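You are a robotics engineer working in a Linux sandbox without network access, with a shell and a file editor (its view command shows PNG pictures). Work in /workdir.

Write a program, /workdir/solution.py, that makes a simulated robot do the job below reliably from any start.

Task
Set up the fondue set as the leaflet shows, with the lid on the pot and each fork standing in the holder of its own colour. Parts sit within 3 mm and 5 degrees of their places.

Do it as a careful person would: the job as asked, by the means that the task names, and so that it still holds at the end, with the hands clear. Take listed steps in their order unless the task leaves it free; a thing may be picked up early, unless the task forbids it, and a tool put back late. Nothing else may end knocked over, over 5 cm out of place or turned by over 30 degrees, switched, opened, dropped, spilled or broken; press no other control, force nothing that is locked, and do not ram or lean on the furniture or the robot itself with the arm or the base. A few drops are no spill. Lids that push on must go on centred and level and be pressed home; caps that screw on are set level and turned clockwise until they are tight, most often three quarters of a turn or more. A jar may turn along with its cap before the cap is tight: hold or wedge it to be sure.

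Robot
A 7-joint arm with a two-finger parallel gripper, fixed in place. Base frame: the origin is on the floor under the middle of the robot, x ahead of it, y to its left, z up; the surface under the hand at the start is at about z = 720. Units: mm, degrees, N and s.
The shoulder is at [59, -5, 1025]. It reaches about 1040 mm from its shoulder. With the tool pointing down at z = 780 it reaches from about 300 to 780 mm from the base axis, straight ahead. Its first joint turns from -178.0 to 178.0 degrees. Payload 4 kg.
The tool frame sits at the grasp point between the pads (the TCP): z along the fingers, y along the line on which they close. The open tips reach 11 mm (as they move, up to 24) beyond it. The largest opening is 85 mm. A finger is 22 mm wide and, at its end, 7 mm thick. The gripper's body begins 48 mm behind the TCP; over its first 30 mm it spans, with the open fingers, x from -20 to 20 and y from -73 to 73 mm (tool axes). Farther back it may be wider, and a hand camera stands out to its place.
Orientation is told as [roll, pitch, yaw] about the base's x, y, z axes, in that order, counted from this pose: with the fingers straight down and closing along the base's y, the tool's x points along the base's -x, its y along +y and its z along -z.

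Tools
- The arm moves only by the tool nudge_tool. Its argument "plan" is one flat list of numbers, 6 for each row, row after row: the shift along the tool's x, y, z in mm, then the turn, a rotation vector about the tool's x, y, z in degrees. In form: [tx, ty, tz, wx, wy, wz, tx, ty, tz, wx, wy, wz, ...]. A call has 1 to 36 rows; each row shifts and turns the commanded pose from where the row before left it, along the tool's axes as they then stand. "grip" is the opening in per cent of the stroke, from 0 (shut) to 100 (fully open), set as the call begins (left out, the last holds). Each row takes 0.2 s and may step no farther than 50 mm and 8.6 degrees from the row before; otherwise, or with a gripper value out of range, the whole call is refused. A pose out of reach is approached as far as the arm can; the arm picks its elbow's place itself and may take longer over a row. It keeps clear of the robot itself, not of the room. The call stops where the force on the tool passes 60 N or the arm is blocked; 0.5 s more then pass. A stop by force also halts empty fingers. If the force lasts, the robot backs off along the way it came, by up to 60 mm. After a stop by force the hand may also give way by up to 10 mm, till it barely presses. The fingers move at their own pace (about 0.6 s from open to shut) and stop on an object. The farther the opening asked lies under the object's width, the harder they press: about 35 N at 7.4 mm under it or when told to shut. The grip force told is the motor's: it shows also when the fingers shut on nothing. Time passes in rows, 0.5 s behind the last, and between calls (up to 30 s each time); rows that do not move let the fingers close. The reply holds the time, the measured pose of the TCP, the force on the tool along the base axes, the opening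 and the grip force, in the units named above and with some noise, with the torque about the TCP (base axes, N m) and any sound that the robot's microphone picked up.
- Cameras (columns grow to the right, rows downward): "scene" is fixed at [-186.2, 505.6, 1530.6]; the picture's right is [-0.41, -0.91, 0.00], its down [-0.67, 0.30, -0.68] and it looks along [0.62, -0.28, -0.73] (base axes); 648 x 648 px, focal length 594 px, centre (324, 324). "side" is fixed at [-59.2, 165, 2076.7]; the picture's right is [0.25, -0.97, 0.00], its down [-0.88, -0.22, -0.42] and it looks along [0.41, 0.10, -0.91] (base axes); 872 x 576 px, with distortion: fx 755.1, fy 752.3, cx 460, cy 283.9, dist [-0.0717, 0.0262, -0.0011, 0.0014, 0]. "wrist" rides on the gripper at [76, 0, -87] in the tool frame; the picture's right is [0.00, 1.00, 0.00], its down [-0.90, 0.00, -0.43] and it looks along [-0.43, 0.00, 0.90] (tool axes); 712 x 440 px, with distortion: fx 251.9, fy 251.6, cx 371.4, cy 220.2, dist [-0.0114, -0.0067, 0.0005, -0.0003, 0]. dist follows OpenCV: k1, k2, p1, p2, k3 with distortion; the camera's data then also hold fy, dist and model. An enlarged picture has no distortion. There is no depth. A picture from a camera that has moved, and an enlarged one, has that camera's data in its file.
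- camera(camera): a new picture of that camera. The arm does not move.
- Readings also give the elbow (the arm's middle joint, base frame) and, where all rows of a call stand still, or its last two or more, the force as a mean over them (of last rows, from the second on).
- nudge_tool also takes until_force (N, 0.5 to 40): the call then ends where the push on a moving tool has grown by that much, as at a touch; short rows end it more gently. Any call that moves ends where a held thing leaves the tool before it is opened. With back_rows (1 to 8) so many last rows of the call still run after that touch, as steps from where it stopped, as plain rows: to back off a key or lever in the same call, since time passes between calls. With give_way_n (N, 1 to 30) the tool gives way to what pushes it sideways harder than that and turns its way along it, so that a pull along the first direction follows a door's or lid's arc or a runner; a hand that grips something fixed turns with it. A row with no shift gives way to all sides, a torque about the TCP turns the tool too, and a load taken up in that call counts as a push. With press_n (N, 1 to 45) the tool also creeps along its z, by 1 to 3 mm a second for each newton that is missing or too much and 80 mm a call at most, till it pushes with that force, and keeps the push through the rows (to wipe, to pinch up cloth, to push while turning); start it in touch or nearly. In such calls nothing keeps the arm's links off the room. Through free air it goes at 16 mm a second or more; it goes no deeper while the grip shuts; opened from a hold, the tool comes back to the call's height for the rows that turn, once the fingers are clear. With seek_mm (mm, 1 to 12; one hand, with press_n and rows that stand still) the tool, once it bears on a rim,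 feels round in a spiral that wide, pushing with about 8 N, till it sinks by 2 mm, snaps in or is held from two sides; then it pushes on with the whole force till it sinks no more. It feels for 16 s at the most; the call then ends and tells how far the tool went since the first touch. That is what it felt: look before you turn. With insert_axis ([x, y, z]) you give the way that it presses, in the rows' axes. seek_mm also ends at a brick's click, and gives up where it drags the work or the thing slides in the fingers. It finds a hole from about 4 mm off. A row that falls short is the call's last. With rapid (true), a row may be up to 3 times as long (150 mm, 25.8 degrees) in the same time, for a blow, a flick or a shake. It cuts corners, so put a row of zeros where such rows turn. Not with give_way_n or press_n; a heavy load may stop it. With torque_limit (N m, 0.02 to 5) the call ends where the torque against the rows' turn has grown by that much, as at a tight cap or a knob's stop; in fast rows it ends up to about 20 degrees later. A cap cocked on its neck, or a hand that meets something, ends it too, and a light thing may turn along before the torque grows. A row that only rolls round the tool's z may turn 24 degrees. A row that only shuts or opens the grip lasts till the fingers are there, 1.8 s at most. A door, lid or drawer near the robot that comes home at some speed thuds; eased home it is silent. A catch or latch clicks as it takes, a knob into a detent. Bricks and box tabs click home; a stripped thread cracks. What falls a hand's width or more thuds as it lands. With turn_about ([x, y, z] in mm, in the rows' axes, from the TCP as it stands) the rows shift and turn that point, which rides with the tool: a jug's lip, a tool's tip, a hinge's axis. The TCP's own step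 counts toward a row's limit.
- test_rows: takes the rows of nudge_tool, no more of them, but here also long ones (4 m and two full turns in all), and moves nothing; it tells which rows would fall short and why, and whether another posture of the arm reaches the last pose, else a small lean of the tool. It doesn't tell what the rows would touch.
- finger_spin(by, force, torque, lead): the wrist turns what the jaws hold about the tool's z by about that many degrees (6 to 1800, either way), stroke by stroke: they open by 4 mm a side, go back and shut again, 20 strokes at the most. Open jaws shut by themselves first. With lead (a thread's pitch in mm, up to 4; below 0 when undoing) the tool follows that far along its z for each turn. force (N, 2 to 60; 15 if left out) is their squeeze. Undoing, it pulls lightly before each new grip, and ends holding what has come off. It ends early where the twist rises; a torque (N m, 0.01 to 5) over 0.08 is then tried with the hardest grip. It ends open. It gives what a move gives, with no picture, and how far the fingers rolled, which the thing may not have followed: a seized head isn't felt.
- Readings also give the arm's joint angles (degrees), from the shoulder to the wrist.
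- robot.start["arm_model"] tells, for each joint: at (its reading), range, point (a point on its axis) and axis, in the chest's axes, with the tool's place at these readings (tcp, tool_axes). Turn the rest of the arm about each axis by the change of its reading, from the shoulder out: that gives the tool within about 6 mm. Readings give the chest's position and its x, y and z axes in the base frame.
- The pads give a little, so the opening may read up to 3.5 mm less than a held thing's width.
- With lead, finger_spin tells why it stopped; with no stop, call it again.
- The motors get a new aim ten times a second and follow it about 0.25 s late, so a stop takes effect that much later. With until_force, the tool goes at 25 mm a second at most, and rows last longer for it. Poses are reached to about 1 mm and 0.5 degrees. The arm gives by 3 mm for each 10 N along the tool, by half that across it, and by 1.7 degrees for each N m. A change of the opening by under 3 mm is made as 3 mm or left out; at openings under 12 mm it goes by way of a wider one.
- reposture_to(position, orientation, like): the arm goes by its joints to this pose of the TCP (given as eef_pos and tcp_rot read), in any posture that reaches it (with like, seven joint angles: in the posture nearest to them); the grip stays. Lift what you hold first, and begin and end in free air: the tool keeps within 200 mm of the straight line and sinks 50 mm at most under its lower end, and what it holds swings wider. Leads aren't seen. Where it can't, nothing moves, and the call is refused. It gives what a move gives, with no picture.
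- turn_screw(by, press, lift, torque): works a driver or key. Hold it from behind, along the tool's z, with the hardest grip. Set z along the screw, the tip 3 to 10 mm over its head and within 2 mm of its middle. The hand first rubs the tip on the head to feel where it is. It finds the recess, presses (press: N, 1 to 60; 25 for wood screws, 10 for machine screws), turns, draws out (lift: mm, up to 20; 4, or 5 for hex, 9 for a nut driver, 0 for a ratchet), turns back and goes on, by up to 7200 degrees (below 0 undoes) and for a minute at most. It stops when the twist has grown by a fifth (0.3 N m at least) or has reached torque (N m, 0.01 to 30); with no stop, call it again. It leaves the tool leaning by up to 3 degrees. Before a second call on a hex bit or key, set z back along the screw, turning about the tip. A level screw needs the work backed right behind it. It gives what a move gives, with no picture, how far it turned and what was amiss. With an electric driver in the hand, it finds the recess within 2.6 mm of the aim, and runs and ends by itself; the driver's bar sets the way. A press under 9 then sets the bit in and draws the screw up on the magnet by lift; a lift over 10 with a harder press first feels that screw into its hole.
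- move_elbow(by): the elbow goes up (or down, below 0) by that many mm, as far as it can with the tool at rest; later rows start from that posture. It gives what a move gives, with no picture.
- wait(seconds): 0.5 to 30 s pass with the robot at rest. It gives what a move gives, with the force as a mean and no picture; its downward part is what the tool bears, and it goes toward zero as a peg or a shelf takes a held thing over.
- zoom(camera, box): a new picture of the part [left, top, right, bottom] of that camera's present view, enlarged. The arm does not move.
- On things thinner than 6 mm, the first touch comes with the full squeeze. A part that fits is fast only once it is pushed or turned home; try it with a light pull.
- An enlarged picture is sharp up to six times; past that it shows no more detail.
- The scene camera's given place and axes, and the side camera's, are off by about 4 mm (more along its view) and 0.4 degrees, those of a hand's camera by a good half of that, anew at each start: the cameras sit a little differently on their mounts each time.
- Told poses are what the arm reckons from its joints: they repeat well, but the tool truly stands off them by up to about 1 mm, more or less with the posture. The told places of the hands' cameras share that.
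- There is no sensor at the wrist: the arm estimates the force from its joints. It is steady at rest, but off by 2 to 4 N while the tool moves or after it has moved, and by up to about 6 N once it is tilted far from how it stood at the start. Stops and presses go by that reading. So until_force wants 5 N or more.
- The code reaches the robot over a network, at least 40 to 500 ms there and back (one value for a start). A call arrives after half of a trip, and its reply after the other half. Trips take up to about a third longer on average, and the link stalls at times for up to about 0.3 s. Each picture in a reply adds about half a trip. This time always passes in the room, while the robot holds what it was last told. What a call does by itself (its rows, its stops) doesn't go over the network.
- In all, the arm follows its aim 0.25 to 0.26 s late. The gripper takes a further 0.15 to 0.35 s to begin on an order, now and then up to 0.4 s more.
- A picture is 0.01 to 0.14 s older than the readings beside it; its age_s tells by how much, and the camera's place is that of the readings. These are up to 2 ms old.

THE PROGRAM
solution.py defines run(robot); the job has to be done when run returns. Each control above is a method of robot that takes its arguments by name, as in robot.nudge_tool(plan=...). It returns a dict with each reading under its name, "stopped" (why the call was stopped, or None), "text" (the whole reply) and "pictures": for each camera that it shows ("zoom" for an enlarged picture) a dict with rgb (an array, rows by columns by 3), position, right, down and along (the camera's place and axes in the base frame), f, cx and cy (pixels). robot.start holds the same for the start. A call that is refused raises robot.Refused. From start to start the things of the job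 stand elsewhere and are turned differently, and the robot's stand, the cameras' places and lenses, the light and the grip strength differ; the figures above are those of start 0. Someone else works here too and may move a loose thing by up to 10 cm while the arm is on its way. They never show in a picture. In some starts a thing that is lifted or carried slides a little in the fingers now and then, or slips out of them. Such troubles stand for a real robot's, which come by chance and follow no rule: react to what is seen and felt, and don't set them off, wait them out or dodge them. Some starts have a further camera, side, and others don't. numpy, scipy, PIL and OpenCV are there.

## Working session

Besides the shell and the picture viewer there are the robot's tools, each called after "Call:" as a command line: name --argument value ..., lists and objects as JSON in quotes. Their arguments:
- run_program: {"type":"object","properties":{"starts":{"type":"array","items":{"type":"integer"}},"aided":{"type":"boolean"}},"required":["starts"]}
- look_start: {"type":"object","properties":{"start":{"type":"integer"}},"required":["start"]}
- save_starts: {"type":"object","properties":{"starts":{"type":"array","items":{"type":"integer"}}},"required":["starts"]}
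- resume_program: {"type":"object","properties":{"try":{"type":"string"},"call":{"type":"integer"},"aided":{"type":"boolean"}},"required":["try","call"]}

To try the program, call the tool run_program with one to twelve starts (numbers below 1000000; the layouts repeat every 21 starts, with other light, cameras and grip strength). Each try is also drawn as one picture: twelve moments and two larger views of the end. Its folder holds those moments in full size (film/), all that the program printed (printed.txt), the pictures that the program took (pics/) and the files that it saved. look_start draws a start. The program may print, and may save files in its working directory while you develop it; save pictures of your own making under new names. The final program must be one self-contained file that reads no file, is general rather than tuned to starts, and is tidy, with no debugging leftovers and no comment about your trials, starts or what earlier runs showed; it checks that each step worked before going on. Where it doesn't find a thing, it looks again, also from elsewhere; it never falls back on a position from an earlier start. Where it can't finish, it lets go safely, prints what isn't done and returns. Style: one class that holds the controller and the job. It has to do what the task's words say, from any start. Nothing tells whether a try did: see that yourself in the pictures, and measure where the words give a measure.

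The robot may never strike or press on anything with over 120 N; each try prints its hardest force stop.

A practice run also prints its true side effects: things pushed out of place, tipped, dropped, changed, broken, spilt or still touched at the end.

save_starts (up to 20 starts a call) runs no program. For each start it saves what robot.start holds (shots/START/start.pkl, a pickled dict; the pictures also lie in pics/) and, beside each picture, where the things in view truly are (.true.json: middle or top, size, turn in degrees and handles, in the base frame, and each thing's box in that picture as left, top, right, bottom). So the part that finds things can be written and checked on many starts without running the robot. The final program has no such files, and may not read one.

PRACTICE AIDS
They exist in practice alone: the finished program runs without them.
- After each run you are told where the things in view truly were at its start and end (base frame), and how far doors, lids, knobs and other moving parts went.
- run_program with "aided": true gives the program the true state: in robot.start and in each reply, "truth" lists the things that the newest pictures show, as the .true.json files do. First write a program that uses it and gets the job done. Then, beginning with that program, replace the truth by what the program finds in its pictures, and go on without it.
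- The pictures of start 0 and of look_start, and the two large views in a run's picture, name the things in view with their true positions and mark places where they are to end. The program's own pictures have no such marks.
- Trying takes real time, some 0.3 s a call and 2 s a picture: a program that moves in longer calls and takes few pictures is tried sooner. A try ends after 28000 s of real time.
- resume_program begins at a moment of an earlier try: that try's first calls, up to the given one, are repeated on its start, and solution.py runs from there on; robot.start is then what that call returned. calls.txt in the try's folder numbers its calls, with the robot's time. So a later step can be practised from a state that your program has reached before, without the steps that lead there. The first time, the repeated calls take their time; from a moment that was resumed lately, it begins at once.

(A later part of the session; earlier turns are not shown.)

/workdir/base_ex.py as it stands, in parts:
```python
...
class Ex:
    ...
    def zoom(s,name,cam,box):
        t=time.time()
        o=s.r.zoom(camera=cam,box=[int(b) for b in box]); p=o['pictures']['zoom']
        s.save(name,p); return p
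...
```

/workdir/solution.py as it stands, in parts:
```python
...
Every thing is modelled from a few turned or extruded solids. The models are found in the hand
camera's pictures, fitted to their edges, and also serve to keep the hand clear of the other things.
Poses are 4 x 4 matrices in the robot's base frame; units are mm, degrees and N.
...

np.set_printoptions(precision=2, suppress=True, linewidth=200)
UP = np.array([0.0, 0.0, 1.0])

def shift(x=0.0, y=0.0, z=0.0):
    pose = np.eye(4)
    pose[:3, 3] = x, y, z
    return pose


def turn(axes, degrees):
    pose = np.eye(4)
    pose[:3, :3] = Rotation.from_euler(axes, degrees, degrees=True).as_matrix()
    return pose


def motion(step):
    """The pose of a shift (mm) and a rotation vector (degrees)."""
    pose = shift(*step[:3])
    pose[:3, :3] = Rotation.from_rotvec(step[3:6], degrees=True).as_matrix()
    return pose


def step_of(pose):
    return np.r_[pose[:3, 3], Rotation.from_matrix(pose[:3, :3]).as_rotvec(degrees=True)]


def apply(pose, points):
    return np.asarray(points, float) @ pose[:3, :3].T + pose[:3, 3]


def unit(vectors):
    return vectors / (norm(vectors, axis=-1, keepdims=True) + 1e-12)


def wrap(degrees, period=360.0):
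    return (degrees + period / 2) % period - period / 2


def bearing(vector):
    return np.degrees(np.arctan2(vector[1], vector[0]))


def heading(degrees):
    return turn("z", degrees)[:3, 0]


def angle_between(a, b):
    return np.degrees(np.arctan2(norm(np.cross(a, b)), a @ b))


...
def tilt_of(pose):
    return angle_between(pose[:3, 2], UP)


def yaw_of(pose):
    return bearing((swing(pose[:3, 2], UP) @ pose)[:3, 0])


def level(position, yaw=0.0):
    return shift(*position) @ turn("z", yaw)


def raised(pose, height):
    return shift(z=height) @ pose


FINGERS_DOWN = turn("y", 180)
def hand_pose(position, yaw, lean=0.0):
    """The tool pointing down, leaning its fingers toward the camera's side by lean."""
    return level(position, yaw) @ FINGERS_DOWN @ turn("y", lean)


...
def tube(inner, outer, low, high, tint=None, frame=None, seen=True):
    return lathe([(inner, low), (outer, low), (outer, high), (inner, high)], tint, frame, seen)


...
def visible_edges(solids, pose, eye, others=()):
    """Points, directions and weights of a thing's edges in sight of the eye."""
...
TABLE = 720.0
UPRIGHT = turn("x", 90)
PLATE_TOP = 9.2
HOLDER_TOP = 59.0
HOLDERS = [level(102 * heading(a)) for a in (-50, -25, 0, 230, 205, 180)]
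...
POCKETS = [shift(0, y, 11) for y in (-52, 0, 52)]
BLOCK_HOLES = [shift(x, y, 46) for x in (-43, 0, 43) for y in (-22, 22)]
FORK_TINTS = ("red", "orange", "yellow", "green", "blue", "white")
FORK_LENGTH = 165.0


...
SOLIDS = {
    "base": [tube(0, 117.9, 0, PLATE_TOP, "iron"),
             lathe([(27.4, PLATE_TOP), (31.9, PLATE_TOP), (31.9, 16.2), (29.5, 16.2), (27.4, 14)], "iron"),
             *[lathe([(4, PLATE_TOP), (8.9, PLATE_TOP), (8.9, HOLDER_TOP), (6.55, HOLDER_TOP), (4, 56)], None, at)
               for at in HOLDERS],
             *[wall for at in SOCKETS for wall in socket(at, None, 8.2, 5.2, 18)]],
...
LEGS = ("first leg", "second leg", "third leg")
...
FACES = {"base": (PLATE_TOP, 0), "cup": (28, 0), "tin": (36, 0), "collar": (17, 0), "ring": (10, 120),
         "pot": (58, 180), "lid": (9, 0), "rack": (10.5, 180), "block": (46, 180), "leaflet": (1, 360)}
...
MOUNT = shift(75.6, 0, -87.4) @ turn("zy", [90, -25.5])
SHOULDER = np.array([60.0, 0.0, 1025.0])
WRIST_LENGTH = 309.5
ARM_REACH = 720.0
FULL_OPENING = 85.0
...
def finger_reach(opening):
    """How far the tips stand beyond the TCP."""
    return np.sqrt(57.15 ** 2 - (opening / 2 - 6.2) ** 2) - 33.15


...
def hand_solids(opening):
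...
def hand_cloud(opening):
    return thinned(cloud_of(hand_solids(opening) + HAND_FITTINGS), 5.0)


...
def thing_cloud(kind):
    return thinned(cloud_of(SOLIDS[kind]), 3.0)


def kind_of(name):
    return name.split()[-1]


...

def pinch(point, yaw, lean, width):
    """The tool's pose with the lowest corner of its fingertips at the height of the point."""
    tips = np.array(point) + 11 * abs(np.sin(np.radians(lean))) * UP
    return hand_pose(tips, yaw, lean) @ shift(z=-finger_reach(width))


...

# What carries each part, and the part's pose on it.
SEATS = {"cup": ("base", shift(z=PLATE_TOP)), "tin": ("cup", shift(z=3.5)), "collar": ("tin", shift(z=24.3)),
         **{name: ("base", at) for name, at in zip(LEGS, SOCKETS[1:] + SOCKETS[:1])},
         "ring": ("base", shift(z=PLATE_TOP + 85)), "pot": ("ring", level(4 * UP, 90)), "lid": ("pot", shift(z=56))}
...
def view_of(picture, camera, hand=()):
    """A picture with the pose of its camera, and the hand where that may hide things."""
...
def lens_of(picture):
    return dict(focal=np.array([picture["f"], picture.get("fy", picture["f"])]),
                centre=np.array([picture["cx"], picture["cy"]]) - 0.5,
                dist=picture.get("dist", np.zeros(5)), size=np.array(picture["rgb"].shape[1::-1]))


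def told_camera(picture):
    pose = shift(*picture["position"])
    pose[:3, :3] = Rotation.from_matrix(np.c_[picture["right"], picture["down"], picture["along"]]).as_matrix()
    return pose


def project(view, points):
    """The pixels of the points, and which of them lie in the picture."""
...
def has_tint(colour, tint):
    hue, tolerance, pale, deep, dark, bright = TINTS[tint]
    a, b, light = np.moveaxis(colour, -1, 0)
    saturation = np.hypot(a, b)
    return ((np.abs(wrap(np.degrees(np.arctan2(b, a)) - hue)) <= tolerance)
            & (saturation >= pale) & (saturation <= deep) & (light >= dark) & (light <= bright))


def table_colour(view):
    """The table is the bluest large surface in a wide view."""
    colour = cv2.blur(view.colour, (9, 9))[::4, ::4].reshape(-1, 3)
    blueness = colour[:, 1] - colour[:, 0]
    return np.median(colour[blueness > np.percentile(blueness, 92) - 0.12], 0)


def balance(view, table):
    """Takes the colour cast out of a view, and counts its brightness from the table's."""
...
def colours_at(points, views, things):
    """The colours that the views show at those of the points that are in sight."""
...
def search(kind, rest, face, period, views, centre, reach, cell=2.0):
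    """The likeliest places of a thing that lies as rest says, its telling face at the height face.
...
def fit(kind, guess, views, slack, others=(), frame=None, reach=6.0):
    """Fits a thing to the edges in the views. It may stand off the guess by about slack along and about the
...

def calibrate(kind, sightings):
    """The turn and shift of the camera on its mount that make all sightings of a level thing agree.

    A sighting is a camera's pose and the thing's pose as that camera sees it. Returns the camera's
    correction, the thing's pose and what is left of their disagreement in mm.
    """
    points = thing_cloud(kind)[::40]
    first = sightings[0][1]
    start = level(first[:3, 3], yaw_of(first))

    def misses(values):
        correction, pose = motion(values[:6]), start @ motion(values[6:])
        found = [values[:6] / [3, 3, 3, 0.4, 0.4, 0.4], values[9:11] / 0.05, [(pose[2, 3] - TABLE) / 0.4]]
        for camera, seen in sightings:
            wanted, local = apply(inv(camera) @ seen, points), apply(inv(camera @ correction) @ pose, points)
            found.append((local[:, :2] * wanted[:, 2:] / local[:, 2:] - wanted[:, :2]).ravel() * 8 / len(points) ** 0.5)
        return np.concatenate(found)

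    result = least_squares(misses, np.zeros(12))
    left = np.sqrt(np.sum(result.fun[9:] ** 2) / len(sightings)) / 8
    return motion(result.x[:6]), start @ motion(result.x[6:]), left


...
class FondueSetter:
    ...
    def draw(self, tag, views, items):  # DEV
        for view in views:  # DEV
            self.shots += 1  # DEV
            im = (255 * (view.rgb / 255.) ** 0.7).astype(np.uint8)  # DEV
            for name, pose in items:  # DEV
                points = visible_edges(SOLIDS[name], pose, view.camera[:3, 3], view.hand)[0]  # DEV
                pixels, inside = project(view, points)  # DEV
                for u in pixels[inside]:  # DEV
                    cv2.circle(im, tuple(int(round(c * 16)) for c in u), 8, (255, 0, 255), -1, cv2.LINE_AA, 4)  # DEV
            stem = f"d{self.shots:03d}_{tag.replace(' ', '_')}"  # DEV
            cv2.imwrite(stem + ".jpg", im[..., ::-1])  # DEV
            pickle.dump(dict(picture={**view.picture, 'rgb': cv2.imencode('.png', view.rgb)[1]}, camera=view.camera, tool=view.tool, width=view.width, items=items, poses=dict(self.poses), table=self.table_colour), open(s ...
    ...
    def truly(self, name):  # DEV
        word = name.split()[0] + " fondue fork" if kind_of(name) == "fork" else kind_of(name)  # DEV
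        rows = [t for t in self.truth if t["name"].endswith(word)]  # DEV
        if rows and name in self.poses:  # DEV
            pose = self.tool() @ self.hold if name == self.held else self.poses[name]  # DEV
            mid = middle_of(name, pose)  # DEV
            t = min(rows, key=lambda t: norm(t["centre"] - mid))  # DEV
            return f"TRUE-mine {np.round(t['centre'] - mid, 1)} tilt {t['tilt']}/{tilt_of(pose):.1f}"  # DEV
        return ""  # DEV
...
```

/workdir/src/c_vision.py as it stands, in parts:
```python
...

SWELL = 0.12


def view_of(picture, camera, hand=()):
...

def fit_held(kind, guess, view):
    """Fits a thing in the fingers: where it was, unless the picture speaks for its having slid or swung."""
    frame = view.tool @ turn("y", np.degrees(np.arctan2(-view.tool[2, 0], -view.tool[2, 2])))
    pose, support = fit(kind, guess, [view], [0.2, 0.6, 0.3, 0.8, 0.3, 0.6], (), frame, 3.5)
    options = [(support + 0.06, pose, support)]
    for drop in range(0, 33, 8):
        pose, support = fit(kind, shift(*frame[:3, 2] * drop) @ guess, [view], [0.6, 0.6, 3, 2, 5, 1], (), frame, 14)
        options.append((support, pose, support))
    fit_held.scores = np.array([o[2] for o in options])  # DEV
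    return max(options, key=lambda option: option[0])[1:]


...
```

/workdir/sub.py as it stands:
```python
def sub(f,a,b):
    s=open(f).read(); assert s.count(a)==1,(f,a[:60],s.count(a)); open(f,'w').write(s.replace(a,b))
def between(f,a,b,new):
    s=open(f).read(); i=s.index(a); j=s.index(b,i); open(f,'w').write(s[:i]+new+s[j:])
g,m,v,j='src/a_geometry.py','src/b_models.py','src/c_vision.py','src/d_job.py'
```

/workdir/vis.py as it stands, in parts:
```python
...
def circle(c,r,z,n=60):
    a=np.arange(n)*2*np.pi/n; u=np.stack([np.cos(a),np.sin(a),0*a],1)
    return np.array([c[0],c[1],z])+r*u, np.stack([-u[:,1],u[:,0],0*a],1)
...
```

```bash
cd /workdir && python3 - <<'E'
from sub import *
between(m,'def pinch(','# What carries each part','''def grasp_of(pose, width, cost=0.0):
    """The tool's pose in a part's frame, the part's width there, and how much this grasp is a makeshift."""
    return SimpleNamespace(pose=pose, width=width, cost=cost)


def pinch(point, yaw, lean, width, cost=0.0, frame=np.eye(4)):
    """A grasp with the lowest corner of the fingertips at the height of the point."""
    tips = np.array(point) + 11 * abs(np.sin(np.radians(lean))) * UP
    return grasp_of(frame @ hand_pose(tips, yaw, lean) @ shift(z=-finger_reach(width)), width, cost)


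def across(tips, width, leans=(0, 12, 24)):
    return [pinch(tips * UP, yaw, lean, width) for yaw in range(0, 360, 15) for lean in leans]


def by_wall(radius, tips, width, angles, leans, cost=0.0):
    return [pinch(radius * heading(a) + tips * UP, a + side, lean, width, cost)
            for a in angles for side in (-90, 90) for lean in leans]


def lying(height, frame):
    """A part's pose on its side, with its top toward -x and the origin of the frame at that height."""
    return shift(z=height) @ turn("y", -90) @ inv(frame)


def askew(rest, places, tips, width, leans, cost=0.0):
    """Grasps of a lying part that lean toward its top, so that the hand can set it upright."""
    return [pinch([x + min(lean / 4, 7.5), 0, tips], yaw, sign * lean, width, cost, inv(rest))
            for x in places for yaw, sign in ((0, -1), (180, 1)) for lean in leans]


def handling(grasps, margin, standoff, depth, spin):
    """How a part is handled: its grasps, how much wider the fingers open for them and from how far they
    approach, how deep the part goes into its seat, and the turn after which it fits the seat again.
    """
    return SimpleNamespace(grasps=grasps, margin=margin, standoff=standoff, depth=depth, spin=spin)


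# The poses in which a part may lie after a fall, and the height of its outline there.
FALLEN = {"cup": [(lying(27, shift(z=17)), 27)], "tin": [(lying(22.6, shift(z=31)), 22.6)],
          "leg": [(lying(5, shift(17.75, 0, 55) @ turn("zy", [side, 8])), 10) for side in (-90, 90)],
          "fork": [(lying(6.5, shift(z=135)), 6.5)]}

HANDLING = {
    "cup": handling(across(11, 54) + askew(FALLEN["cup"][0][0], [-3], 17, 54, (0, 35, 45, 55)), 22, 45, 7, 15),
    "tin": handling(across(26.5, 45) + askew(FALLEN["tin"][0][0], [-11], 13, 45, (0, 45, 55)), 24, 40, 25, 15),
    "collar": handling(across(2.5, 53), 22, 45, 13, 30),
    "leg": handling([grasp_of(hand_pose([12, 0, 84], 0, -lean), 10, 12) for lean in (0, 10, 20, 30)]
                    + [grasp_of(hand_pose([12, 0, 84], 180, lean), 10) for lean in (0, 20, 30)]
                    + [grasp for rest, _ in FALLEN["leg"] for grasp in askew(rest, [0], 1.5, 14, (0, 35, 45, 55))],
                    18, 55, 18, 360),
    "ring": handling(by_wall(66.2, 1.3, 32, (30, 150, 270), (-12, 0, 12))
                     + by_wall(58, 1.3, 14, (90, 210, 330), (-12, 0, 12), 40), 20, 45, 13, 120),
    "pot": handling(by_wall(64.3, 31, 5, [*range(40, 141, 10), *range(220, 321, 10)], (-24, -12, 0, 12, 24)),
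                    25, 60, 6, 180),
    "lid": handling(across(22, 30), 26, 45, 6, 15),
    "fork": handling(across(128, 13, [0]) + askew(FALLEN["fork"][0][0], [0, -18, 18], 1.2, 13, (0, 22, 34, 46))
                     + askew(FALLEN["fork"][0][0], [60, 80, 100], 1.2, 5, (0, -25, -45), 10), 15, 60, 50, 15),
}

''')
sub(m,'''WRIST_LENGTH = 309.5
''','''UPPER_ARM, FOREARM, WRIST_LENGTH = 420.8, 314.3, 309.5
''')
sub(m,'FORK_LENGTH = 165.0\n','')
sub(m,'PLATE_TOP = 9.2','PLATE_RADIUS, PLATE_TOP = 117.9, 9.2')
sub(m,'tube(0, 117.9, 0, PLATE_TOP, "iron")','tube(0, PLATE_RADIUS, 0, PLATE_TOP, "iron")')
between(v,'def fit_held(','def calibrate(','''def fit_held(kind, guess, views):
    """Fits a thing in the fingers: where it was gripped, unless the views speak for its having slid or swung."""
    tool = views[0].tool
    frame = tool @ turn("y", np.degrees(np.arctan2(-tool[2, 0], -tool[2, 2])))
    pose, support = fit(kind, guess, views, [0.2, 0.6, 0.3, 1, 0.3, 0.6], (), frame, 4)
    options = [(support + 0.06, pose, support)]
    for drop in range(-8, 33, 8):
        pose, support = fit(kind, shift(*frame[:3, 2] * drop) @ guess, views, [0.6, 0.6, 3, 2, 5, 1], (), frame, 14)
        options.append((support, pose, support))
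    fit_held.scores = np.array([o[2] for o in options])  # DEV
    return max(options, key=lambda option: option[0])[1:]


''')
E
cat > src/d_job.py <<'E'
# ---------------------------------------------------------------- the arm's ways

CRUISE = TABLE + 235
ROOMY = 25.0
HOPELESS = -1000.0


def azimuth(position):
    return bearing(position - SHOULDER)


def distance_out(position):
    return norm((position - SHOULDER)[:2])


def polar(angle, distance, height):
    return np.r_[(SHOULDER + distance * heading(angle))[:2], height]


def wrist_of(tool):
    return apply(tool, [0, 0, -WRIST_LENGTH]) - SHOULDER


def twist_of(tool):
    """The wrist's roll from the middle of its range, where the camera is on the far side."""
    return wrap(yaw_of(tool @ FINGERS_DOWN) + 180 - azimuth(tool[:3, 3]))


def bend_of(tool):
    """The wrist's bend with the elbow up; below zero when the fingers point farther out than the forearm."""
    wrist = wrist_of(tool)
    span = np.clip(norm(wrist), 150, ARM_REACH)
    droop = np.degrees(np.arccos((FOREARM ** 2 + span ** 2 - UPPER_ARM ** 2) / (2 * FOREARM * span)))
    fingers = tool[:3, 2] @ turn("yz", [angle_between(UP, wrist) + droop, bearing(wrist)])[:3, :3]
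    return np.copysign(angle_between(UP, fingers), fingers[0])


def overreach(tool):
    """How far the tool has to come toward the robot to be in reach."""
    wrist = wrist_of(tool)
    return norm(wrist[:2]) - np.sqrt(max(ARM_REACH ** 2 - wrist[2] ** 2, 0))


def in_reach(tool):
    return shift(*-max(overreach(tool) + 5, 0) * heading(bearing(wrist_of(tool)))) @ tool


def strain(tool):
    """How awkward the pose is for the arm."""
    twist, bend = abs(twist_of(tool)), bend_of(tool)
    return (0.25 * tilt_of(tool @ FINGERS_DOWN) + 0.01 * twist + 0.4 * max(twist - 155, 0)
            + max(20 - bend, 0) + 2 * max(bend - 110, 0) + 0.2 * max(overreach(tool) + 30, 0))


def line(start, end, pace):
    """Poses on the straight way, no farther apart than pace or a row's turn."""
    step = step_of(inv(start) @ end)
    count = int(max(1, np.ceil(norm(step[:3]) / pace), np.ceil(norm(step[3:]) / 8)))
    return [start @ motion(step * (k + 1) / count) for k in range(count)]


def arc(start, end, roll, bulge):
    """Poses on the way round the robot, bulging toward it, the wrist rolling by roll."""
    ends = [np.array([azimuth(pose[:3, 3]), distance_out(pose[:3, 3]), pose[2, 3]]) for pose in (start, end)]
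    change = np.r_[wrap(ends[1][0] - ends[0][0]), (ends[1] - ends[0])[1:]]
    yaw, spin = yaw_of(start @ FINGERS_DOWN), roll + change[0]
    first, last = inv(level(start[:3, 3], yaw)) @ start, inv(level(end[:3, 3], yaw + spin)) @ end
    lean = step_of(inv(first) @ last)
    length = norm(end[:3, 3] - start[:3, 3]) + 2 * abs(bulge)
    count = int(max(1, np.ceil(length / 25), np.ceil((abs(spin) + norm(lean)) / 7.5)))
    return [level(polar(*(ends[0] + share * change - [0, bulge * np.sin(np.pi * share), 0])), yaw + share * spin)
            @ first @ motion(share * lean) for share in np.arange(1, count + 1) / count]


def viewpoint(target, twist=0.0, lean=0.0, height=CRUISE):
    """The tool's pose at that height from which the camera sees the target past the fingers."""
    tool = hand_pose(height * UP, azimuth(target) - 180 + twist, lean)
    eye, ray = apply(tool, MOUNT[:3, 3]), tool[:3, :3] @ [-0.15, 0, 1]
    return shift(*(target - eye - ray * (target[2] - eye[2]) / ray[2])) @ tool


def gap(obstacles, cloud, tools):
    """The room that the cloud, riding on the tool, has at each of those poses."""
    points = np.array([apply(tool, cloud) for tool in tools])
    return np.minimum(obstacles.query(points, distance_upper_bound=ROOMY)[0].min(1), ROOMY)


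def middle_of(name, pose):
    cloud = thing_cloud(name)
    return apply(pose, (cloud.min(0) + cloud.max(0)) / 2)


def misfit(name, pose, seat):
    """How far a part stands off its seat, in mm and degrees."""
    offset, spin = inv(seat) @ pose, HANDLING[kind_of(name)].spin
    twisted = abs(wrap(yaw_of(offset), spin)) if spin > 30 else 0.0
    return norm(offset[:3, 3]), max(tilt_of(offset), twisted)


# ---------------------------------------------------------------- the job


class FondueSetter:
    def __init__(self, robot):
        self.robot, self.reading = robot, robot.start
        self.mount, self.lens = MOUNT, lens_of(robot.start["pictures"]["wrist"])
        self.table_colour = None
        self.poses, self.homes, self.seats, self.done = {}, {}, dict(SEATS), []
        self.held, self.grasp, self.first_hold, self.hold = None, None, None, None

    # ------------------------------------------------------------ moving

    def tool(self):
        return shift(*self.reading["eef_pos"]) @ turn("xyz", self.reading["tcp_rot"]) @ FINGERS_DOWN

    def width(self):
        return self.reading["grip_width"]

    def rows(self, path, pace):
        poses = [self.tool()]
        for pose in path:
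            poses += line(poses[-1], pose, pace)
        return np.array([step_of(inv(a) @ b) for a, b in zip(poses, poses[1:])])

    def move(self, path, pace=45.0, **options):
        """Moves the tool through the poses. Returns whether it got through without a stop."""
        rows = np.vstack([self.rows(path, pace), np.zeros(6)])
        for part in np.array_split(rows, -(-len(rows) // 36)):
            self.reading = self.robot.nudge_tool(plan=part.ravel().tolist(), **options)
            if self.reading["stopped"]:
                self.log("   STOP", self.reading["stopped"][:52], self.reading["eef_pos"], self.reading["ft_force"], self.width())  # DEV
                return False
        return True

    def settle(self, goal):
        """Takes out what is left of the way to the goal."""
        error = step_of(inv(self.tool()) @ goal)
        if norm(error[:3]) > 1.2 or norm(error[3:]) > 0.6:
            self.move([goal], 15)

    def grip(self, opening):
        self.reading = self.robot.nudge_tool(plan=[0.0] * 6, grip=100 * min(opening / FULL_OPENING, 1))

    def ground(self, points):
        """The height of the table or the base's plate under the points."""
        base = self.poses["base"][:3, 3]
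        return base[2] + PLATE_TOP * (norm(points[..., :2] - base[:2], axis=-1) < PLATE_RADIUS + 2)

    def obstacles(self, *skipped):
        """The things' surfaces, but for the plate, which counts as ground."""
        clouds = [apply(pose, thing_cloud(name)[thing_cloud(name)[:, 2] > PLATE_TOP + 1] if name == "base"
                        else thing_cloud(name)) for name, pose in self.poses.items() if name not in skipped]
        return cKDTree(np.vstack([SHOULDER, *clouds]))

    def load(self):
        """The hand and what it holds, as points in the tool's frame."""
        hand = hand_cloud(round(self.width()))
        return np.vstack([hand, apply(self.hold, thing_cloud(self.held))]) if self.held else hand

    def roll_to(self, goal):
        """By how much the wrist rolls on its way to the goal, within its range."""
        joint = self.reading["joint angles"][6]
        return twist_of(goal) - joint - wrap(twist_of(self.tool()) - joint)

    def route(self, goal):
        """The lowest way up, round and down to the goal that keeps clear of all things."""
        start, cloud, obstacles = self.tool(), self.load(), self.obstacles(self.held)
        hang = max(tool[2, 3] - apply(tool, cloud)[:, 2].min() for tool in (start, goal))
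        room_at_ends, best = gap(obstacles, cloud, [start, goal]) - 2, (np.inf, [])
        for height in np.arange(TABLE + 40 + hang if self.held else CRUISE, TABLE + 420, 20):
            first, last = (raised(tool, max(height - tool[2, 3], 0)) for tool in (start, goal))
            for bulge in (0, 50, 100) if self.held else (0,):
                path = [*line(start, first, 30), first, *arc(first, last, self.roll_to(goal), bulge), last]
                path = [in_reach(tool) for tool in path + line(last, goal, 30)[:-1]] + [goal]
                to_ends = norm(np.array(path)[:, None, :3, 3] - [start[:3, 3], goal[:3, 3]], axis=2)
                lack = np.max(np.minimum((room_at_ends + 0.15 * to_ends).min(1), 18) - gap(obstacles, cloud, path))
                if lack <= 0:
                    self.log("   way", round(height - hang - TABLE), bulge) if self.held else 0  # DEV
                    return path
                best = min(best, (lack, path), key=lambda option: option[0])
        self.log("   route lacks", best[0], room_at_ends)  # DEV
        return best[1]

    def travel(self, goal):
        """Goes to the goal clear of all things. Returns whether the tool got there."""
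        for _ in range(2):
            if not self.move(self.route(goal)):
                return False
            error = step_of(inv(self.tool()) @ goal)
            if norm(error[:3]) < 10 and norm(error[3:]) < 4:
                return True
            self.log("   SHORT", error, self.reading["joint angles"])  # DEV
        return False

    def unfold(self, angle):
        """Brings the arm into its working posture, high over the table."""
        tool = self.tool()
        self.move([raised(tool, max(TABLE + 400 - tool[2, 3], 0))], grip=100)
        try:
            self.reading = self.robot.reposture_to(position=polar(angle, 430, TABLE + 400).tolist(),
                                                   orientation=[0, 0, wrap(angle - 180)],
                                                   like=[angle, 20, 0, 70, 0, 90, 0])
        except self.robot.Refused:
            self.travel(hand_pose(polar(angle, 430, TABLE + 400), angle - 180))

    # ------------------------------------------------------------ looking

    def look(self, points=None):
        """A picture of the hand's camera, enlarged to the points."""
        box = self.frame_round(points) if points is not None else None
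        reply = self.robot.zoom(camera="wrist", box=box) if box else self.robot.camera(camera="wrist")
        picture = reply["pictures"]["zoom" if box else "wrist"]
        tool = told_camera(picture) @ inv(MOUNT)
        tool[:3, 3] = self.reading["eef_pos"]
        view = view_of(picture, tool @ self.mount, [(hand_solids(round(self.width())), tool)])
        view.tool = tool
        self.seen(reply, view, picture)  # DEV
        if self.table_colour is None:
            self.table_colour = table_colour(view)
        return balance(view, self.table_colour)

    def frame_round(self, points):
        pixels, inside = project(SimpleNamespace(camera=self.tool() @ self.mount, **self.lens), points)
        if not inside.any():
            return None
        size = self.lens["size"]
        low, high = pixels[inside].min(0) - 18, pixels[inside].max(0) + 18
        half = size / 2 * np.clip(np.max((high - low) / size), 1 / 6, 1)
        centre = np.clip((low + high) / 2, half, size - half)
        return [int(round(value)) for value in (*(centre - half), *(centre + half))]

    def look_at(self, *names):
        return self.look(np.vstack([apply(self.poses[name], thing_cloud(name)) for name in names]))

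    def others(self, *names):
        return [(SOLIDS[name], pose) for name, pose in self.poses.items() if name not in (*names, "leaflet")]

    def views_of(self, names, sides=(-70, 70)):
        """Enlarged pictures of the things from several sides."""
        target = middle_of(names[0], self.poses[names[0]])
        obstacles, cloud, views = self.obstacles(), self.load(), []
        for side in sides:
            options = [in_reach(viewpoint(target, 0, lean, height) @ shift(y=side))
                       for height in (CRUISE, CRUISE + 50, CRUISE + 110) for lean in (0, 20, 35)]
            self.travel(max(options, key=lambda tool: gap(obstacles, cloud, [tool])[0]
                            - 0.2 * max(280 - distance_out(tool[:3, 3]), 0)))
            views.append(self.look_at(*names))
        return views

    def refit(self, name, views, slack, reach=6.0, frame=None):
        """Measures a thing anew near where it is thought to be. Returns whether it is seen there."""
        pose, support = fit(name, self.poses[name], views, slack, self.others(name), frame, reach)
        self.log("  fit", name, step_of(inv(self.poses[name]) @ pose), "support", support)  # DEV
        self.draw(name, views, [(name, pose)])  # DEV
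        if support > SURE:
            self.poses[name] = pose
        return support > SURE

    # ------------------------------------------------------------ finding the things

    def base_guesses(self):
        """Places where the base may stand: as the fixed cameras show it, then as a sweep of the hand's does."""
        found = []
        for name, picture in self.robot.start["pictures"].items():
            if name != "wrist":
                view = view_of(picture, told_camera(picture))
                found += search("base", shift(z=TABLE), TABLE + PLATE_TOP, 0, [balance(view, table_colour(view))],
                                (300, 0), 640, 4.0)[:2]
        for score, pose in sorted(found, key=lambda pair: -pair[0]):
            if 300 < distance_out(pose[:3, 3]) < 750:
                yield pose[:3, 3]
        for angle in (0, 40, -40, 80, -80):
            self.travel(hand_pose(polar(angle, 430, TABLE + 400), angle - 180, 20))
            yield search("base", shift(z=TABLE), TABLE + PLATE_TOP, 0, [self.look()],
                         polar(angle, 530, 0), 380, 4.0)[0][1][:3, 3]

    def find_base(self):
        """Finds the base and the colours of its holders, and measures on it how the camera sits on the hand."""
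        for count, place in enumerate(self.base_guesses()):
            if count == 0:
                self.unfold(azimuth(place))
            self.travel(in_reach(viewpoint(place, 0, 15, CRUISE + 60)))
            self.table_colour = None
            self.look()
            view = self.look(apply(shift(*place), thing_cloud("base") * 1.2))
            guess = search("base", shift(z=TABLE), TABLE + HOLDER_TOP, 360, [view], place, 170, 1.5)[0][1]
            pose, support = fit("base", guess, [view], [4, 4, 2, 0.4, 0.4, 3], reach=9)
            self.log("base", pose[:3, 3], yaw_of(pose), support)  # DEV
            self.draw("base", [view], [("base", pose)])  # DEV
            if support > SURE:
                break
        else:
            raise RuntimeError("the base is not to be found")
        self.poses["base"] = pose
        views, sightings = [view], [(view.camera, pose)]
        for twist, height in ((135, CRUISE + 50), (45, CRUISE - 15), (-45, CRUISE + 50), (-135, CRUISE - 15)):
            self.travel(in_reach(viewpoint(pose[:3, 3], twist, 0, height)))
            views.append(self.look_at("base"))
            seen, support = fit("base", pose, views[-1:], [4, 4, 2, 0.4, 0.4, 2], reach=12)
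            if support > SURE:
                sightings.append((views[-1].camera, seen))
        correction, self.poses["base"], left = calibrate("base", sightings)
        self.log("calibrated", len(sightings), step_of(correction), self.poses["base"][:3, 3], left)  # DEV
        self.draw("calib", views, [])  # DEV
        self.mount = self.mount @ correction
        for view in views:
            view.camera = view.tool @ self.mount
        walls = [apply(self.poses["base"] @ at, tube(8.8, 8.9, 20, HOLDER_TOP).skin) for at in HOLDERS]
        for at, tint in zip(HOLDERS, self.tints_of(walls, views, self.others())):
            self.seats[tint + " fork"] = "base", at @ shift(z=PLATE_TOP)

    def tints_of(self, surfaces, views, things):
        """Shares the six tints out among six surfaces."""
        colours = [colours_at(points, views, things) for points in surfaces]
        shares = np.array([[has_tint(seen, tint).sum() / (len(seen) + 1) for tint in FORK_TINTS] for seen in colours])
        chosen = linear_sum_assignment(-shares)
        self.log("tints", [FORK_TINTS[k] for k in chosen[1]], shares[chosen], (shares.sum(1) - shares[chosen]))  # DEV
        return [FORK_TINTS[k] for k in chosen[1]]

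    def survey(self):
        """Wide pictures of the table round the base."""
        base, views = self.poses["base"][:3, 3], []
        for offset in (-30, 0, 30):
            angle = azimuth(base) + offset
            self.travel(hand_pose(polar(angle, distance_out(base) - 100, TABLE + 410), angle - 180, 20))
            views.append(self.look())
        return views

    def overlaps(self, name, pose):
        centre = middle_of(name, pose)[:2]
        return any(norm(apply(other, thing_cloud(thing))[:, :2] - centre, axis=1).min() < 15
                   or norm(other[:2, 3] - centre) < 60 and thing == "ring"
                   for thing, other in self.poses.items() if thing != name)

    def spot(self, name, views, centre, reach):
        """The likeliest pose of a thing that stands on the table, and how well the views bear it out."""
        face, period = FACES[name]
        table, options = self.poses["base"][2, 3], [(0.0, None)]
        for score, guess in search(name, shift(z=table), table + face, period or 30 * (name == "collar"), views, centre, reach + 40):
            if norm(guess[:2, 3] - centre[:2]) < reach and not self.overlaps(name, guess) and len(options) < 4:
                pose, support = fit(name, guess, views, [2, 2, 0.05, 0.03, 0.03, 3], self.others(name))
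                options.append((np.sqrt(max(score, 0) * support), pose))
        self.log("spot", name, [(round(float(a), 2), np.round(p[:2, 3]).tolist()) for a, p in options[1:]])  # DEV
        return max(options, key=lambda option: option[0])

    def find_things(self):
        views, base = self.survey(), self.poses["base"][:3, 3]
        for name in ("pot", "lid", "ring", "block", "rack", "tin", "collar", "cup"):
            score, pose = self.spot(name, views, base, 420)
            if pose is None:
                raise RuntimeError(f"the {name} is not to be found")
            self.poses[name] = pose
        self.poses["leaflet"] = search("leaflet", shift(z=TABLE), TABLE + 1, 360, views, base, 560, 4.0)[0][1]
        self.draw("survey", views, list(self.poses.items()))  # DEV
        self.find_legs()
        self.find_forks()
        self.homes = dict(self.poses)

    def find_legs(self):
        rack = self.poses["rack"]
        self.poses.update({name: rack @ pocket for name, pocket in zip(LEGS, POCKETS)})
        views = self.views_of(["rack", *LEGS])
        rack = fit("rack", rack, views, [3, 3, 0.1, 0.05, 0.05, 2])[0]
        ways = [[fit("leg", way @ pocket @ turn("y", 4), views, [1, 0.7, 0.3, 1.5, 3, 1.5], [(SOLIDS["rack"], rack)])
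                 for pocket in POCKETS] for way in (rack, rack @ turn("z", 180))]
        legs = max(ways, key=lambda way: sum(support for _, support in way))
        self.log("legs", np.array([[s for _, s in way] for way in ways]).ravel())  # DEV
        self.poses.update({name: pose for name, (pose, _) in zip(LEGS, legs)}, rack=rack)
        self.draw("legs", views, [(name, self.poses[name]) for name in ("rack", *LEGS)])  # DEV

    def find_forks(self):
        block, names = self.poses["block"], [tint + " fork" for tint in FORK_TINTS]
        self.poses.update({name: block @ hole @ shift(z=-40) for name, hole in zip(names, BLOCK_HOLES)})
        views = self.views_of(["block", *names], (-110, 0, 110))
        block = fit("block", block, views, [3, 3, 0.1, 0.05, 0.05, 2])[0]
        forks = [fit("fork", block @ hole @ shift(z=-40), views, [0.7, 0.7, 0.3, 3.5, 3.5, 0.01],
                     [(SOLIDS["block"], block)], block @ hole @ shift(z=-20), 16) for hole in BLOCK_HOLES]
        self.log("forks", np.array([s for _, s in forks]))  # DEV
        things = [(SOLIDS["fork"], pose) for pose, _ in forks]
        tints = self.tints_of([apply(pose, SOLIDS["fork"][0].skin) for pose, _ in forks], views, things)
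        self.poses.update({tint + " fork": pose for tint, (pose, _) in zip(tints, forks)}, block=block)
        self.draw("forks", views, [(name, self.poses[name]) for name in ("block", *names)])  # DEV

    # ------------------------------------------------------------ choosing grasps

    def seat_of(self, name):
        carrier, place = self.seats[name]
        return level(self.poses[carrier][:3, 3], yaw_of(self.poses["base"])) @ place

    def seated(self, name):
        distance, angle = misfit(name, self.poses[name], self.seat_of(name))
        return distance < 3 and angle < (7 if kind_of(name) == "fork" else 5)

    def rating(self, tool, standoff, opening, obstacles):
        """How well the hand can work at this pose and draw back from it."""
        cloud, tools = hand_cloud(round(opening)), [tool @ shift(z=-standoff * k) for k in (0, 0.5, 1)]
        points = apply(tool, cloud)
        if overreach(tool) > -5 or tilt_of(tool @ FINGERS_DOWN) > 72 or np.any(points[:, 2] < self.ground(points) - 1):
            return HOPELESS
        room = gap(obstacles, cloud, tools).min()
        return room - 4 * max(8 - room, 0) - strain(tool)

    def best_spin(self, name, seat, hold, width):
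        """Of the poses in which the part fits the seat, the handiest, after its rating."""
        part, obstacles = HANDLING[kind_of(name)], self.obstacles(name)
        poses = [seat @ turn("z", spin) for spin in range(0, 360, part.spin)]
        return max(((self.rating(pose @ inv(hold), part.standoff, width + 12, obstacles), pose) for pose in poses),
                   key=lambda option: option[0])

    def best_grasp(self, name):
        part, obstacles = HANDLING[kind_of(name)], self.obstacles(name)
        ratings = [self.rating(self.poses[name] @ grasp.pose, part.standoff, grasp.width + part.margin, obstacles)
                   - grasp.cost for grasp in part.grasps]
        handy = np.argsort(ratings)[::-1][:40 if part.spin > 30 else 3]
        totals = [ratings[k] + self.best_spin(name, self.seat_of(name), inv(part.grasps[k].pose), part.grasps[k].width)[0]
                  for k in handy]
        k = handy[np.argmax(totals)]
        tool = self.poses[name] @ part.grasps[k].pose  # DEV
        self.log("grasp", name, "rating", ratings[k], max(totals) - ratings[k], "twist", twist_of(tool), "lean", tilt_of(tool @ FINGERS_DOWN), "bend", bend_of(tool), "width", part.grasps[k].width)  # DEV
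        return part.grasps[k]

    # ------------------------------------------------------------ handling the parts

    def holding(self):
        """Whether the fingers still hold the part."""
        if self.held and self.width() < max(self.grasp.width - 6, 2):
            self.held = None
        return self.held is not None

    def pick(self, name, grasp):
        """Grasps a part and lifts it. Returns whether it is in the hand."""
        kind, part = kind_of(name), HANDLING[kind_of(name)]
        back = shift(z=-part.standoff)
        self.grip(grasp.width + part.margin)
        if not self.travel(self.poses[name] @ grasp.pose @ back):
            return False
        slack = {"leg": [1, 1, 0.3, 1.5, 2, 1.5], "fork": [1, 1, 0.3, 3, 3, 0.01]}.get(kind, [3, 3, 0.05, 0.1, 0.1, 3])
        if not self.refit(name, [self.look_at(name)], slack, 9):
            return False
        self.log("  ", self.truly(name))  # DEV
        goal = self.poses[name] @ grasp.pose
        self.settle(goal @ back)
        if self.move([goal], 5, until_force=10):
            self.settle(goal)
        elif norm((self.tool() - goal)[:3, 3]) < 4:
            self.move([raised(self.tool(), 2.5)])
        else:
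            self.move([self.tool() @ back], 15)
            return False
        self.grip(0)
        self.log("  gripped", self.width(), step_of(inv(goal) @ self.tool()), self.reading["ft_force"], self.reading["grasp_force"])  # DEV
        if abs(self.width() - grasp.width) > 4:
            self.grip(grasp.width + part.margin)
            self.move([self.tool() @ back], 15)
            return False
        self.held, self.grasp = name, grasp
        self.first_hold = self.hold = inv(self.tool()) @ self.poses[name]
        way = self.poses[name][:3, 2] * {"fork": 52, "leg": 22}.get(kind, 20)
        return self.move([in_reach(shift(*way) @ self.tool())], 8) and self.measure_hold([self.look_at_held()])

    def look_at_held(self):
        points = apply(self.tool() @ self.first_hold, thing_cloud(self.held))
        return self.look(np.vstack([points, points - 25 * UP]))

    def measure_hold(self, views):
        """Measures how the part sits between the fingers. Returns whether it is seen there."""
        for view in views:
            view.camera, view.hand, view.tool = views[-1].camera, views[-1].hand, views[-1].tool
        tool = views[-1].tool
        pose, support = fit_held(self.held, tool @ self.first_hold, views)
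        self.log("  hold", "SLID" if support != fit_held.scores[0] else "firm", step_of(inv(tool) @ pose @ inv(self.first_hold)), "foot", (inv(tool) @ pose)[:3, 3] - self.first_hold[:3, 3], fit_held.scores, self.width())  # DEV
        self.poses[self.held] = tool @ self.first_hold  # DEV
        self.draw("held " + self.held, views, [(self.held, pose), ])  # DEV
        if support > SURE:
            self.hold = inv(tool) @ pose
        self.log("  ", self.truly(self.held))  # DEV
        return self.holding()

    def check_base(self):
        """Measures the base anew from where the hand is; what it carries follows it."""
        before = self.poses["base"]
        self.poses[self.held] = self.tool() @ self.hold
        self.refit("base", [self.look_at("base")], [1, 1, 0.3, 0.05, 0.05, 0.5], 4)
        for name in self.done:
            self.poses[name] = self.poses["base"] @ inv(before) @ self.poses[name]

    def place(self, name):
        """Carries the held part to its seat and lowers it in. Returns whether it went home."""
        part = HANDLING[kind_of(name)]
        spin = inv(self.seat_of(name)) @ self.best_spin(name, self.seat_of(name), self.hold, self.grasp.width)[1]

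        def tool_at(height):
            return raised(self.seat_of(name) @ spin @ inv(self.hold), height)

        outward = unit((self.seat_of(name) - self.poses["base"])[:3, 3] * [1, 1, 0])
        aside = shift(*outward * 60 + 30 * UP) if kind_of(name) == "leg" else shift(z=12)
        for _ in range(3):
            if not self.travel(in_reach(aside @ tool_at(part.depth + 22))):
                return False
            views = [self.look_at_held()]
            if not (self.move([tool_at(part.depth + 22)], 20) and self.measure_hold(views + [self.look_at_held()])):
                return False
            self.check_base()
            self.move([tool_at(part.depth + 6)], 8)
            self.settle(tool_at(part.depth + 6))
            self.move([tool_at(-3)], 3, until_force=15 if kind_of(name) in ("ring", "pot") else 10)
            if not self.holding():
                return False
            miss = step_of(inv(self.seat_of(name) @ spin) @ self.tool() @ self.hold)
            self.log("  lowered", miss, self.reading["ft_force"], self.reading["wrist_torque"], self.reading["joint angles"][6])  # DEV
            if miss[2] < 2.5:
                return True
            self.log("  NOT HOME")  # DEV
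            self.move([raised(self.tool(), part.depth + 22 - miss[2])], 8)
        return False

    def let_go(self):
        """Lets the part go and draws back. Returns whether it is seen to have stayed there."""
        name, self.held = self.held, None
        self.poses[name] = self.tool() @ self.hold
        self.grip(self.grasp.width + 12)
        self.move([self.tool() @ shift(z=-HANDLING[kind_of(name)].standoff)], 12)
        lean = {"fork": 3, "leg": 1.5}.get(kind_of(name), 0.7)
        return self.refit(name, [self.look_at(name)], [0.6, 0.6, 0.3, lean, lean, 1.5], 12)

    def find_again(self, name, place):
        if name not in FACES:
            raise RuntimeError(f"the {name} is lost")
        self.poses.pop(name)
        self.grip(FULL_OPENING)
        views = []
        for side in (-70, 70):
            self.travel(in_reach(viewpoint(place, 0, 15, CRUISE + 90) @ shift(y=side)))
            views.append(self.look(place + 170 * np.array([[-1, -1, 0], [1, -1, 0], [1, 1, 0], [-1, 1, 0], [0, 0, 0]])))
        score, pose = self.spot(name, views, place, 200)
        self.draw("again", views, [(name, pose)] if pose is not None else [])  # DEV
        if score < 0.35:
            raise RuntimeError(f"the {name} is lost")
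        self.poses[name] = pose

    def install(self, name):
        for _ in range(5):
            self.checkpoint(name)  # DEV
            place = self.poses[name][:3, 3]
            if self.pick(name, self.best_grasp(name)) and self.place(name):
                seen = self.let_go()
                self.log("placed", name, step_of(inv(self.seat_of(name)) @ self.poses[name]), self.truly(name), "" if seen and self.seated(name) else "UNSURE")  # DEV
                self.done.append(name)
                return
            if self.holding():
                raise RuntimeError(f"the {name} did not go home")
            self.log("LOST", name, self.tool()[:3, 3])  # DEV
            self.checkpoint(name, "lost")  # DEV
            self.find_again(name, place)
        raise RuntimeError(f"the {name} could not be put in its place")

    def run(self):
        try:
            self.find_base()
            self.find_things()
            for name in self.seats:
                self.install(name)
        except RuntimeError as trouble:
            print("Stopped:", trouble)
            self.log("STOPPED", trouble)  # DEV
            self.robot.wait(seconds=2)  # DEV
        self.move([in_reach(raised(self.tool(), 120))])


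def run(robot):
    FondueSetter(robot).run()
E
cat > devhooks.py <<'E'
class Counted:
    def __init__(self, robot, n=0):
        self._r, self.n = robot, n
    def __getattr__(self, k):
        a = getattr(self._r, k)
        if k in ("start", "Refused"):
            return a
        def call(**kw):
            self.n += 1
            return a(**kw)
        return call


class Dev(FondueSetter):
    KEEP = ("mount", "lens", "table_colour", "poses", "homes", "seats", "done", "held", "grasp", "first_hold", "hold", "known")
    def __init__(self, robot):
        self.shots, self.known, self.truth, self.job = 0, {}, [], None
        super().__init__(Counted(robot))

    def log(self, *words):
        print(f"{self.reading['clock']:6.1f} #{self.robot.n}", *[np.round(w, 2) if isinstance(w, (float, np.ndarray, np.floating)) else w for w in words], file=open("log.txt", "a"))

    def checkpoint(self, name, tag="try"):
        self.job = name
        pickle.dump({k: getattr(self, k) for k in self.KEEP} | dict(job=name, extra={k: v for k, v in vars(self).items() if k.startswith("last_")}), open(f"state_{self.robot.n}_{tag}_{name.replace(' ', '_')}.pkl", "wb"))

    def draw(self, tag, views, items):
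        for view in views:
            self.shots += 1
            im = (255 * (view.rgb / 255.) ** 0.7).astype(np.uint8)
            for name, pose in items:
                points = visible_edges(SOLIDS[name], pose, view.camera[:3, 3], view.hand)[0]
                pixels, inside = project(view, points)
                for u in pixels[inside]:
                    cv2.circle(im, tuple(int(round(c * 16)) for c in u), 8, (255, 0, 255), -1, cv2.LINE_AA, 4)
            stem = f"d{self.shots:03d}_{tag.replace(' ', '_')}"
            cv2.imwrite(stem + ".jpg", im[..., ::-1])
            pickle.dump(dict(picture={**view.picture, 'rgb': cv2.imencode('.png', view.rgb)[1]}, camera=view.camera, tool=view.tool, width=view.width, items=items, poses=dict(self.poses), table=self.table_colour, truth=view.truth), open(stem + ".pkl", "wb"))

    def word(self, name):
        return name.split()[0] + " fondue fork" if kind_of(name) == "fork" else kind_of(name)

    def truly(self, name):
        rows = [t for t in self.truth if t["name"].endswith(self.word(name))]
        if rows and name in self.poses:
            pose = self.tool() @ self.hold if name == self.held else self.poses[name]
            mid = apply(pose, [0, -8.9, 5]) if name == "ring" else middle_of(name, pose)
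            mid = middle_of(name, pose) if name != "ring" else min((apply(pose @ turn("z", a), [0, -8.9, 5]) for a in (0, 120, 240)), key=lambda p: norm(p - rows[0]["centre"]))
            t = min(rows, key=lambda t: norm(t["centre"] - mid))
            off = t['centre'] - mid
            local = f" in tool {np.round(off @ self.tool()[:3, :3], 1)}" if name == self.held else ""
            return f"TRUE-mine {np.round(off, 1)}{local} tilt {t['tilt']}/{tilt_of(pose):.1f}" + (" OFF" if norm(off) > 4 else "")
        return ""

    def seen(self, reply, view, picture):
        view.picture, view.width = picture, self.width()
        view.truth = self.truth = reply.get("truth", [])
        for t in self.truth:
            old = self.known.setdefault(t["name"], [])
            if all(norm(np.subtract(t["centre"], c)) > 3 for c in old):
                mine = self.job and t["name"].endswith(self.word(self.job)) and (self.held or getattr(self, "just", 0))
                if len(old) >= (3 if "leg" in t["name"] else 1) and not mine:
                    self.log("   MOVED", t["name"], old[-1], "->", t["centre"], "tilt", t["tilt"], "job", self.job, "tcp", self.reading["eef_pos"])
                old.append(t["centre"])

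    def let_go(self):
        self.just = 1
        try:
            return super().let_go()
        finally:
            self.just = 0


def resumed(robot, path, cls=Dev):
    """A controller with the state of an earlier try."""
    state = pickle.loads(path)
    robot.start["pictures"] = robot.camera(camera="wrist")["pictures"]
    j = cls(robot)
    vars(j).update(state.pop("extra", {}))
    vars(j).update(state)
    j.robot.n = CALL + 1
    j.reading = j.robot.wait(seconds=0.5)
    return j


def run(robot):
    Dev(robot).run()
E
cat > build.py <<'E'
import glob,sys
s=''.join(open(f).read() for f in sorted(glob.glob('src/[a-z]_*.py')))
if 'final' in sys.argv: s=''.join(l for l in s.splitlines(True) if not l.rstrip().endswith('# DEV'))
else:
    s=s.replace('UP = np.array','np.set_printoptions(precision=2, suppress=True, linewidth=200)\nUP = np.array',1)
    s+='\n\n'+open('devhooks.py').read()
for a in sys.argv[1:]:
    if a.endswith('.py'): s+='\n\n'+open(a).read()
    if a.endswith('.pkl'):
        call=int(a.split('/')[-1].split('_')[1]); s+=f'\n\nCALL = {call}\nSTATE = {open(a,"rb").read()!r}\n'; print('resume',a.split('/')[-2],call)
compile(s,'solution.py','exec'); open('solution.py','w').write(s); print(len(s.splitlines()),'lines')
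E
python3 - <<'E'
from sub import *
sub(v,'SWELL = 0.12\n','SWELL = 0.12\nSURE = 0.4\n')
E
cat > ev.sh <<'E'
#!/bin/bash
# notable events of a run
for d in $(ls -d runs/$1*); do echo "== $d $(grep -c ' placed ' $d/log.txt) placed"; grep -E "${2:-MOVED|SLID|LOST|STOP|SHORT|route|OFF|UNSURE|NOT HOME}" $d/log.txt | sed 's/  */ /g' | cut -c1-${3:-170}; done
E
python3 build.py; python3 -m pyflakes solution.py 2>&1 | head
```

```text
1403 lines
python3.13: No module named pyflakes
```

Call:
run_program --starts '[9]' --aided true

```text
start 9: the program ran to its end; ended at 222 s after 101 calls; force stops 0; side effects: none; picture: runs/015_start9/film.png
truly, at the start (base frame, mm): fondue stand base middle [488.0, 374.0, 749.0], turned -45.0 degrees; burner cup middle [243.0, 278.0, 734.0], turned 26.0 degrees; fuel tin middle [356.0, 252.0, 738.0], turned -80.0 degrees; flame collar middle [414.0, 197.0, 728.0], turned -61.0 degrees; bowed leg middle [374.0, 683.0, 781.0], turned 50.0 degrees; bowed leg middle [415.0, 650.0, 781.0], turned 50.0 degrees; bowed leg middle [455.0, 617.0, 781.0], turned 50.0 degrees; pot ring middle [305.0, 530.0, 725.0], turned -20.0 degrees; fondue pot middle [771.0, 196.0, 751.0], turned -122.0 degrees; pot lid middle [553.0, 125.0, 740.0], turned -47.0 degrees; red fondue fork middle [218.0, 444.0, 808.0], turned -45.0 degrees; yellow fondue fork middle [157.0, 444.0, 808.0], turned -45.0 degrees; green fondue fork middle [248.0, 414.0, 808.0], turned -45.0 degrees; blue fondue fork middle [187.0, 413.0, 808.0], turned -45.0 degrees; white fondue fork middle [217.0, 383.0, 808.0], turned -45.0 degrees; orange fondue fork middle [188.0, 475.0, 808.0], turned -45.0 degrees
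truly, at the end (base frame, mm): fondue stand base middle [488.0, 374.0, 749.0], turned -45.0 degrees; burner cup middle [489.0, 374.0, 743.0], turned -74.0 degrees; fuel tin middle [489.0, 373.0, 751.0], turned -74.0 degrees; flame collar middle [489.0, 372.0, 765.0], turned -46.0 degrees; bowed leg middle [375.0, 683.0, 781.0], turned 50.0 degrees; bowed leg middle [414.0, 649.0, 781.0], turned 50.0 degrees; bowed leg middle [487.0, 654.0, 736.0], turned 50.0 degrees; pot ring middle [305.0, 530.0, 725.0], turned -20.0 degrees; fondue pot middle [771.0, 196.0, 751.0], turned -122.0 degrees; pot lid middle [553.0, 125.0, 740.0], turned -47.0 degrees; red fondue fork middle [218.0, 444.0, 808.0], turned -45.0 degrees; yellow fondue fork middle [157.0, 444.0, 808.0], turned -45.0 degrees; green fondue fork middle [248.0, 414.0, 808.0], turned -45.0 degrees; blue fondue fork middle [187.0, 413.0, 808.0], turned -45.0 degrees; white fondue fork middle [217.0, 383.0, 808.0], turned -45.0 degrees; orange fondue fork middle [188.0, 475.0, 808.0], turned -45.0 degrees
Stopped: the first leg is lost
```

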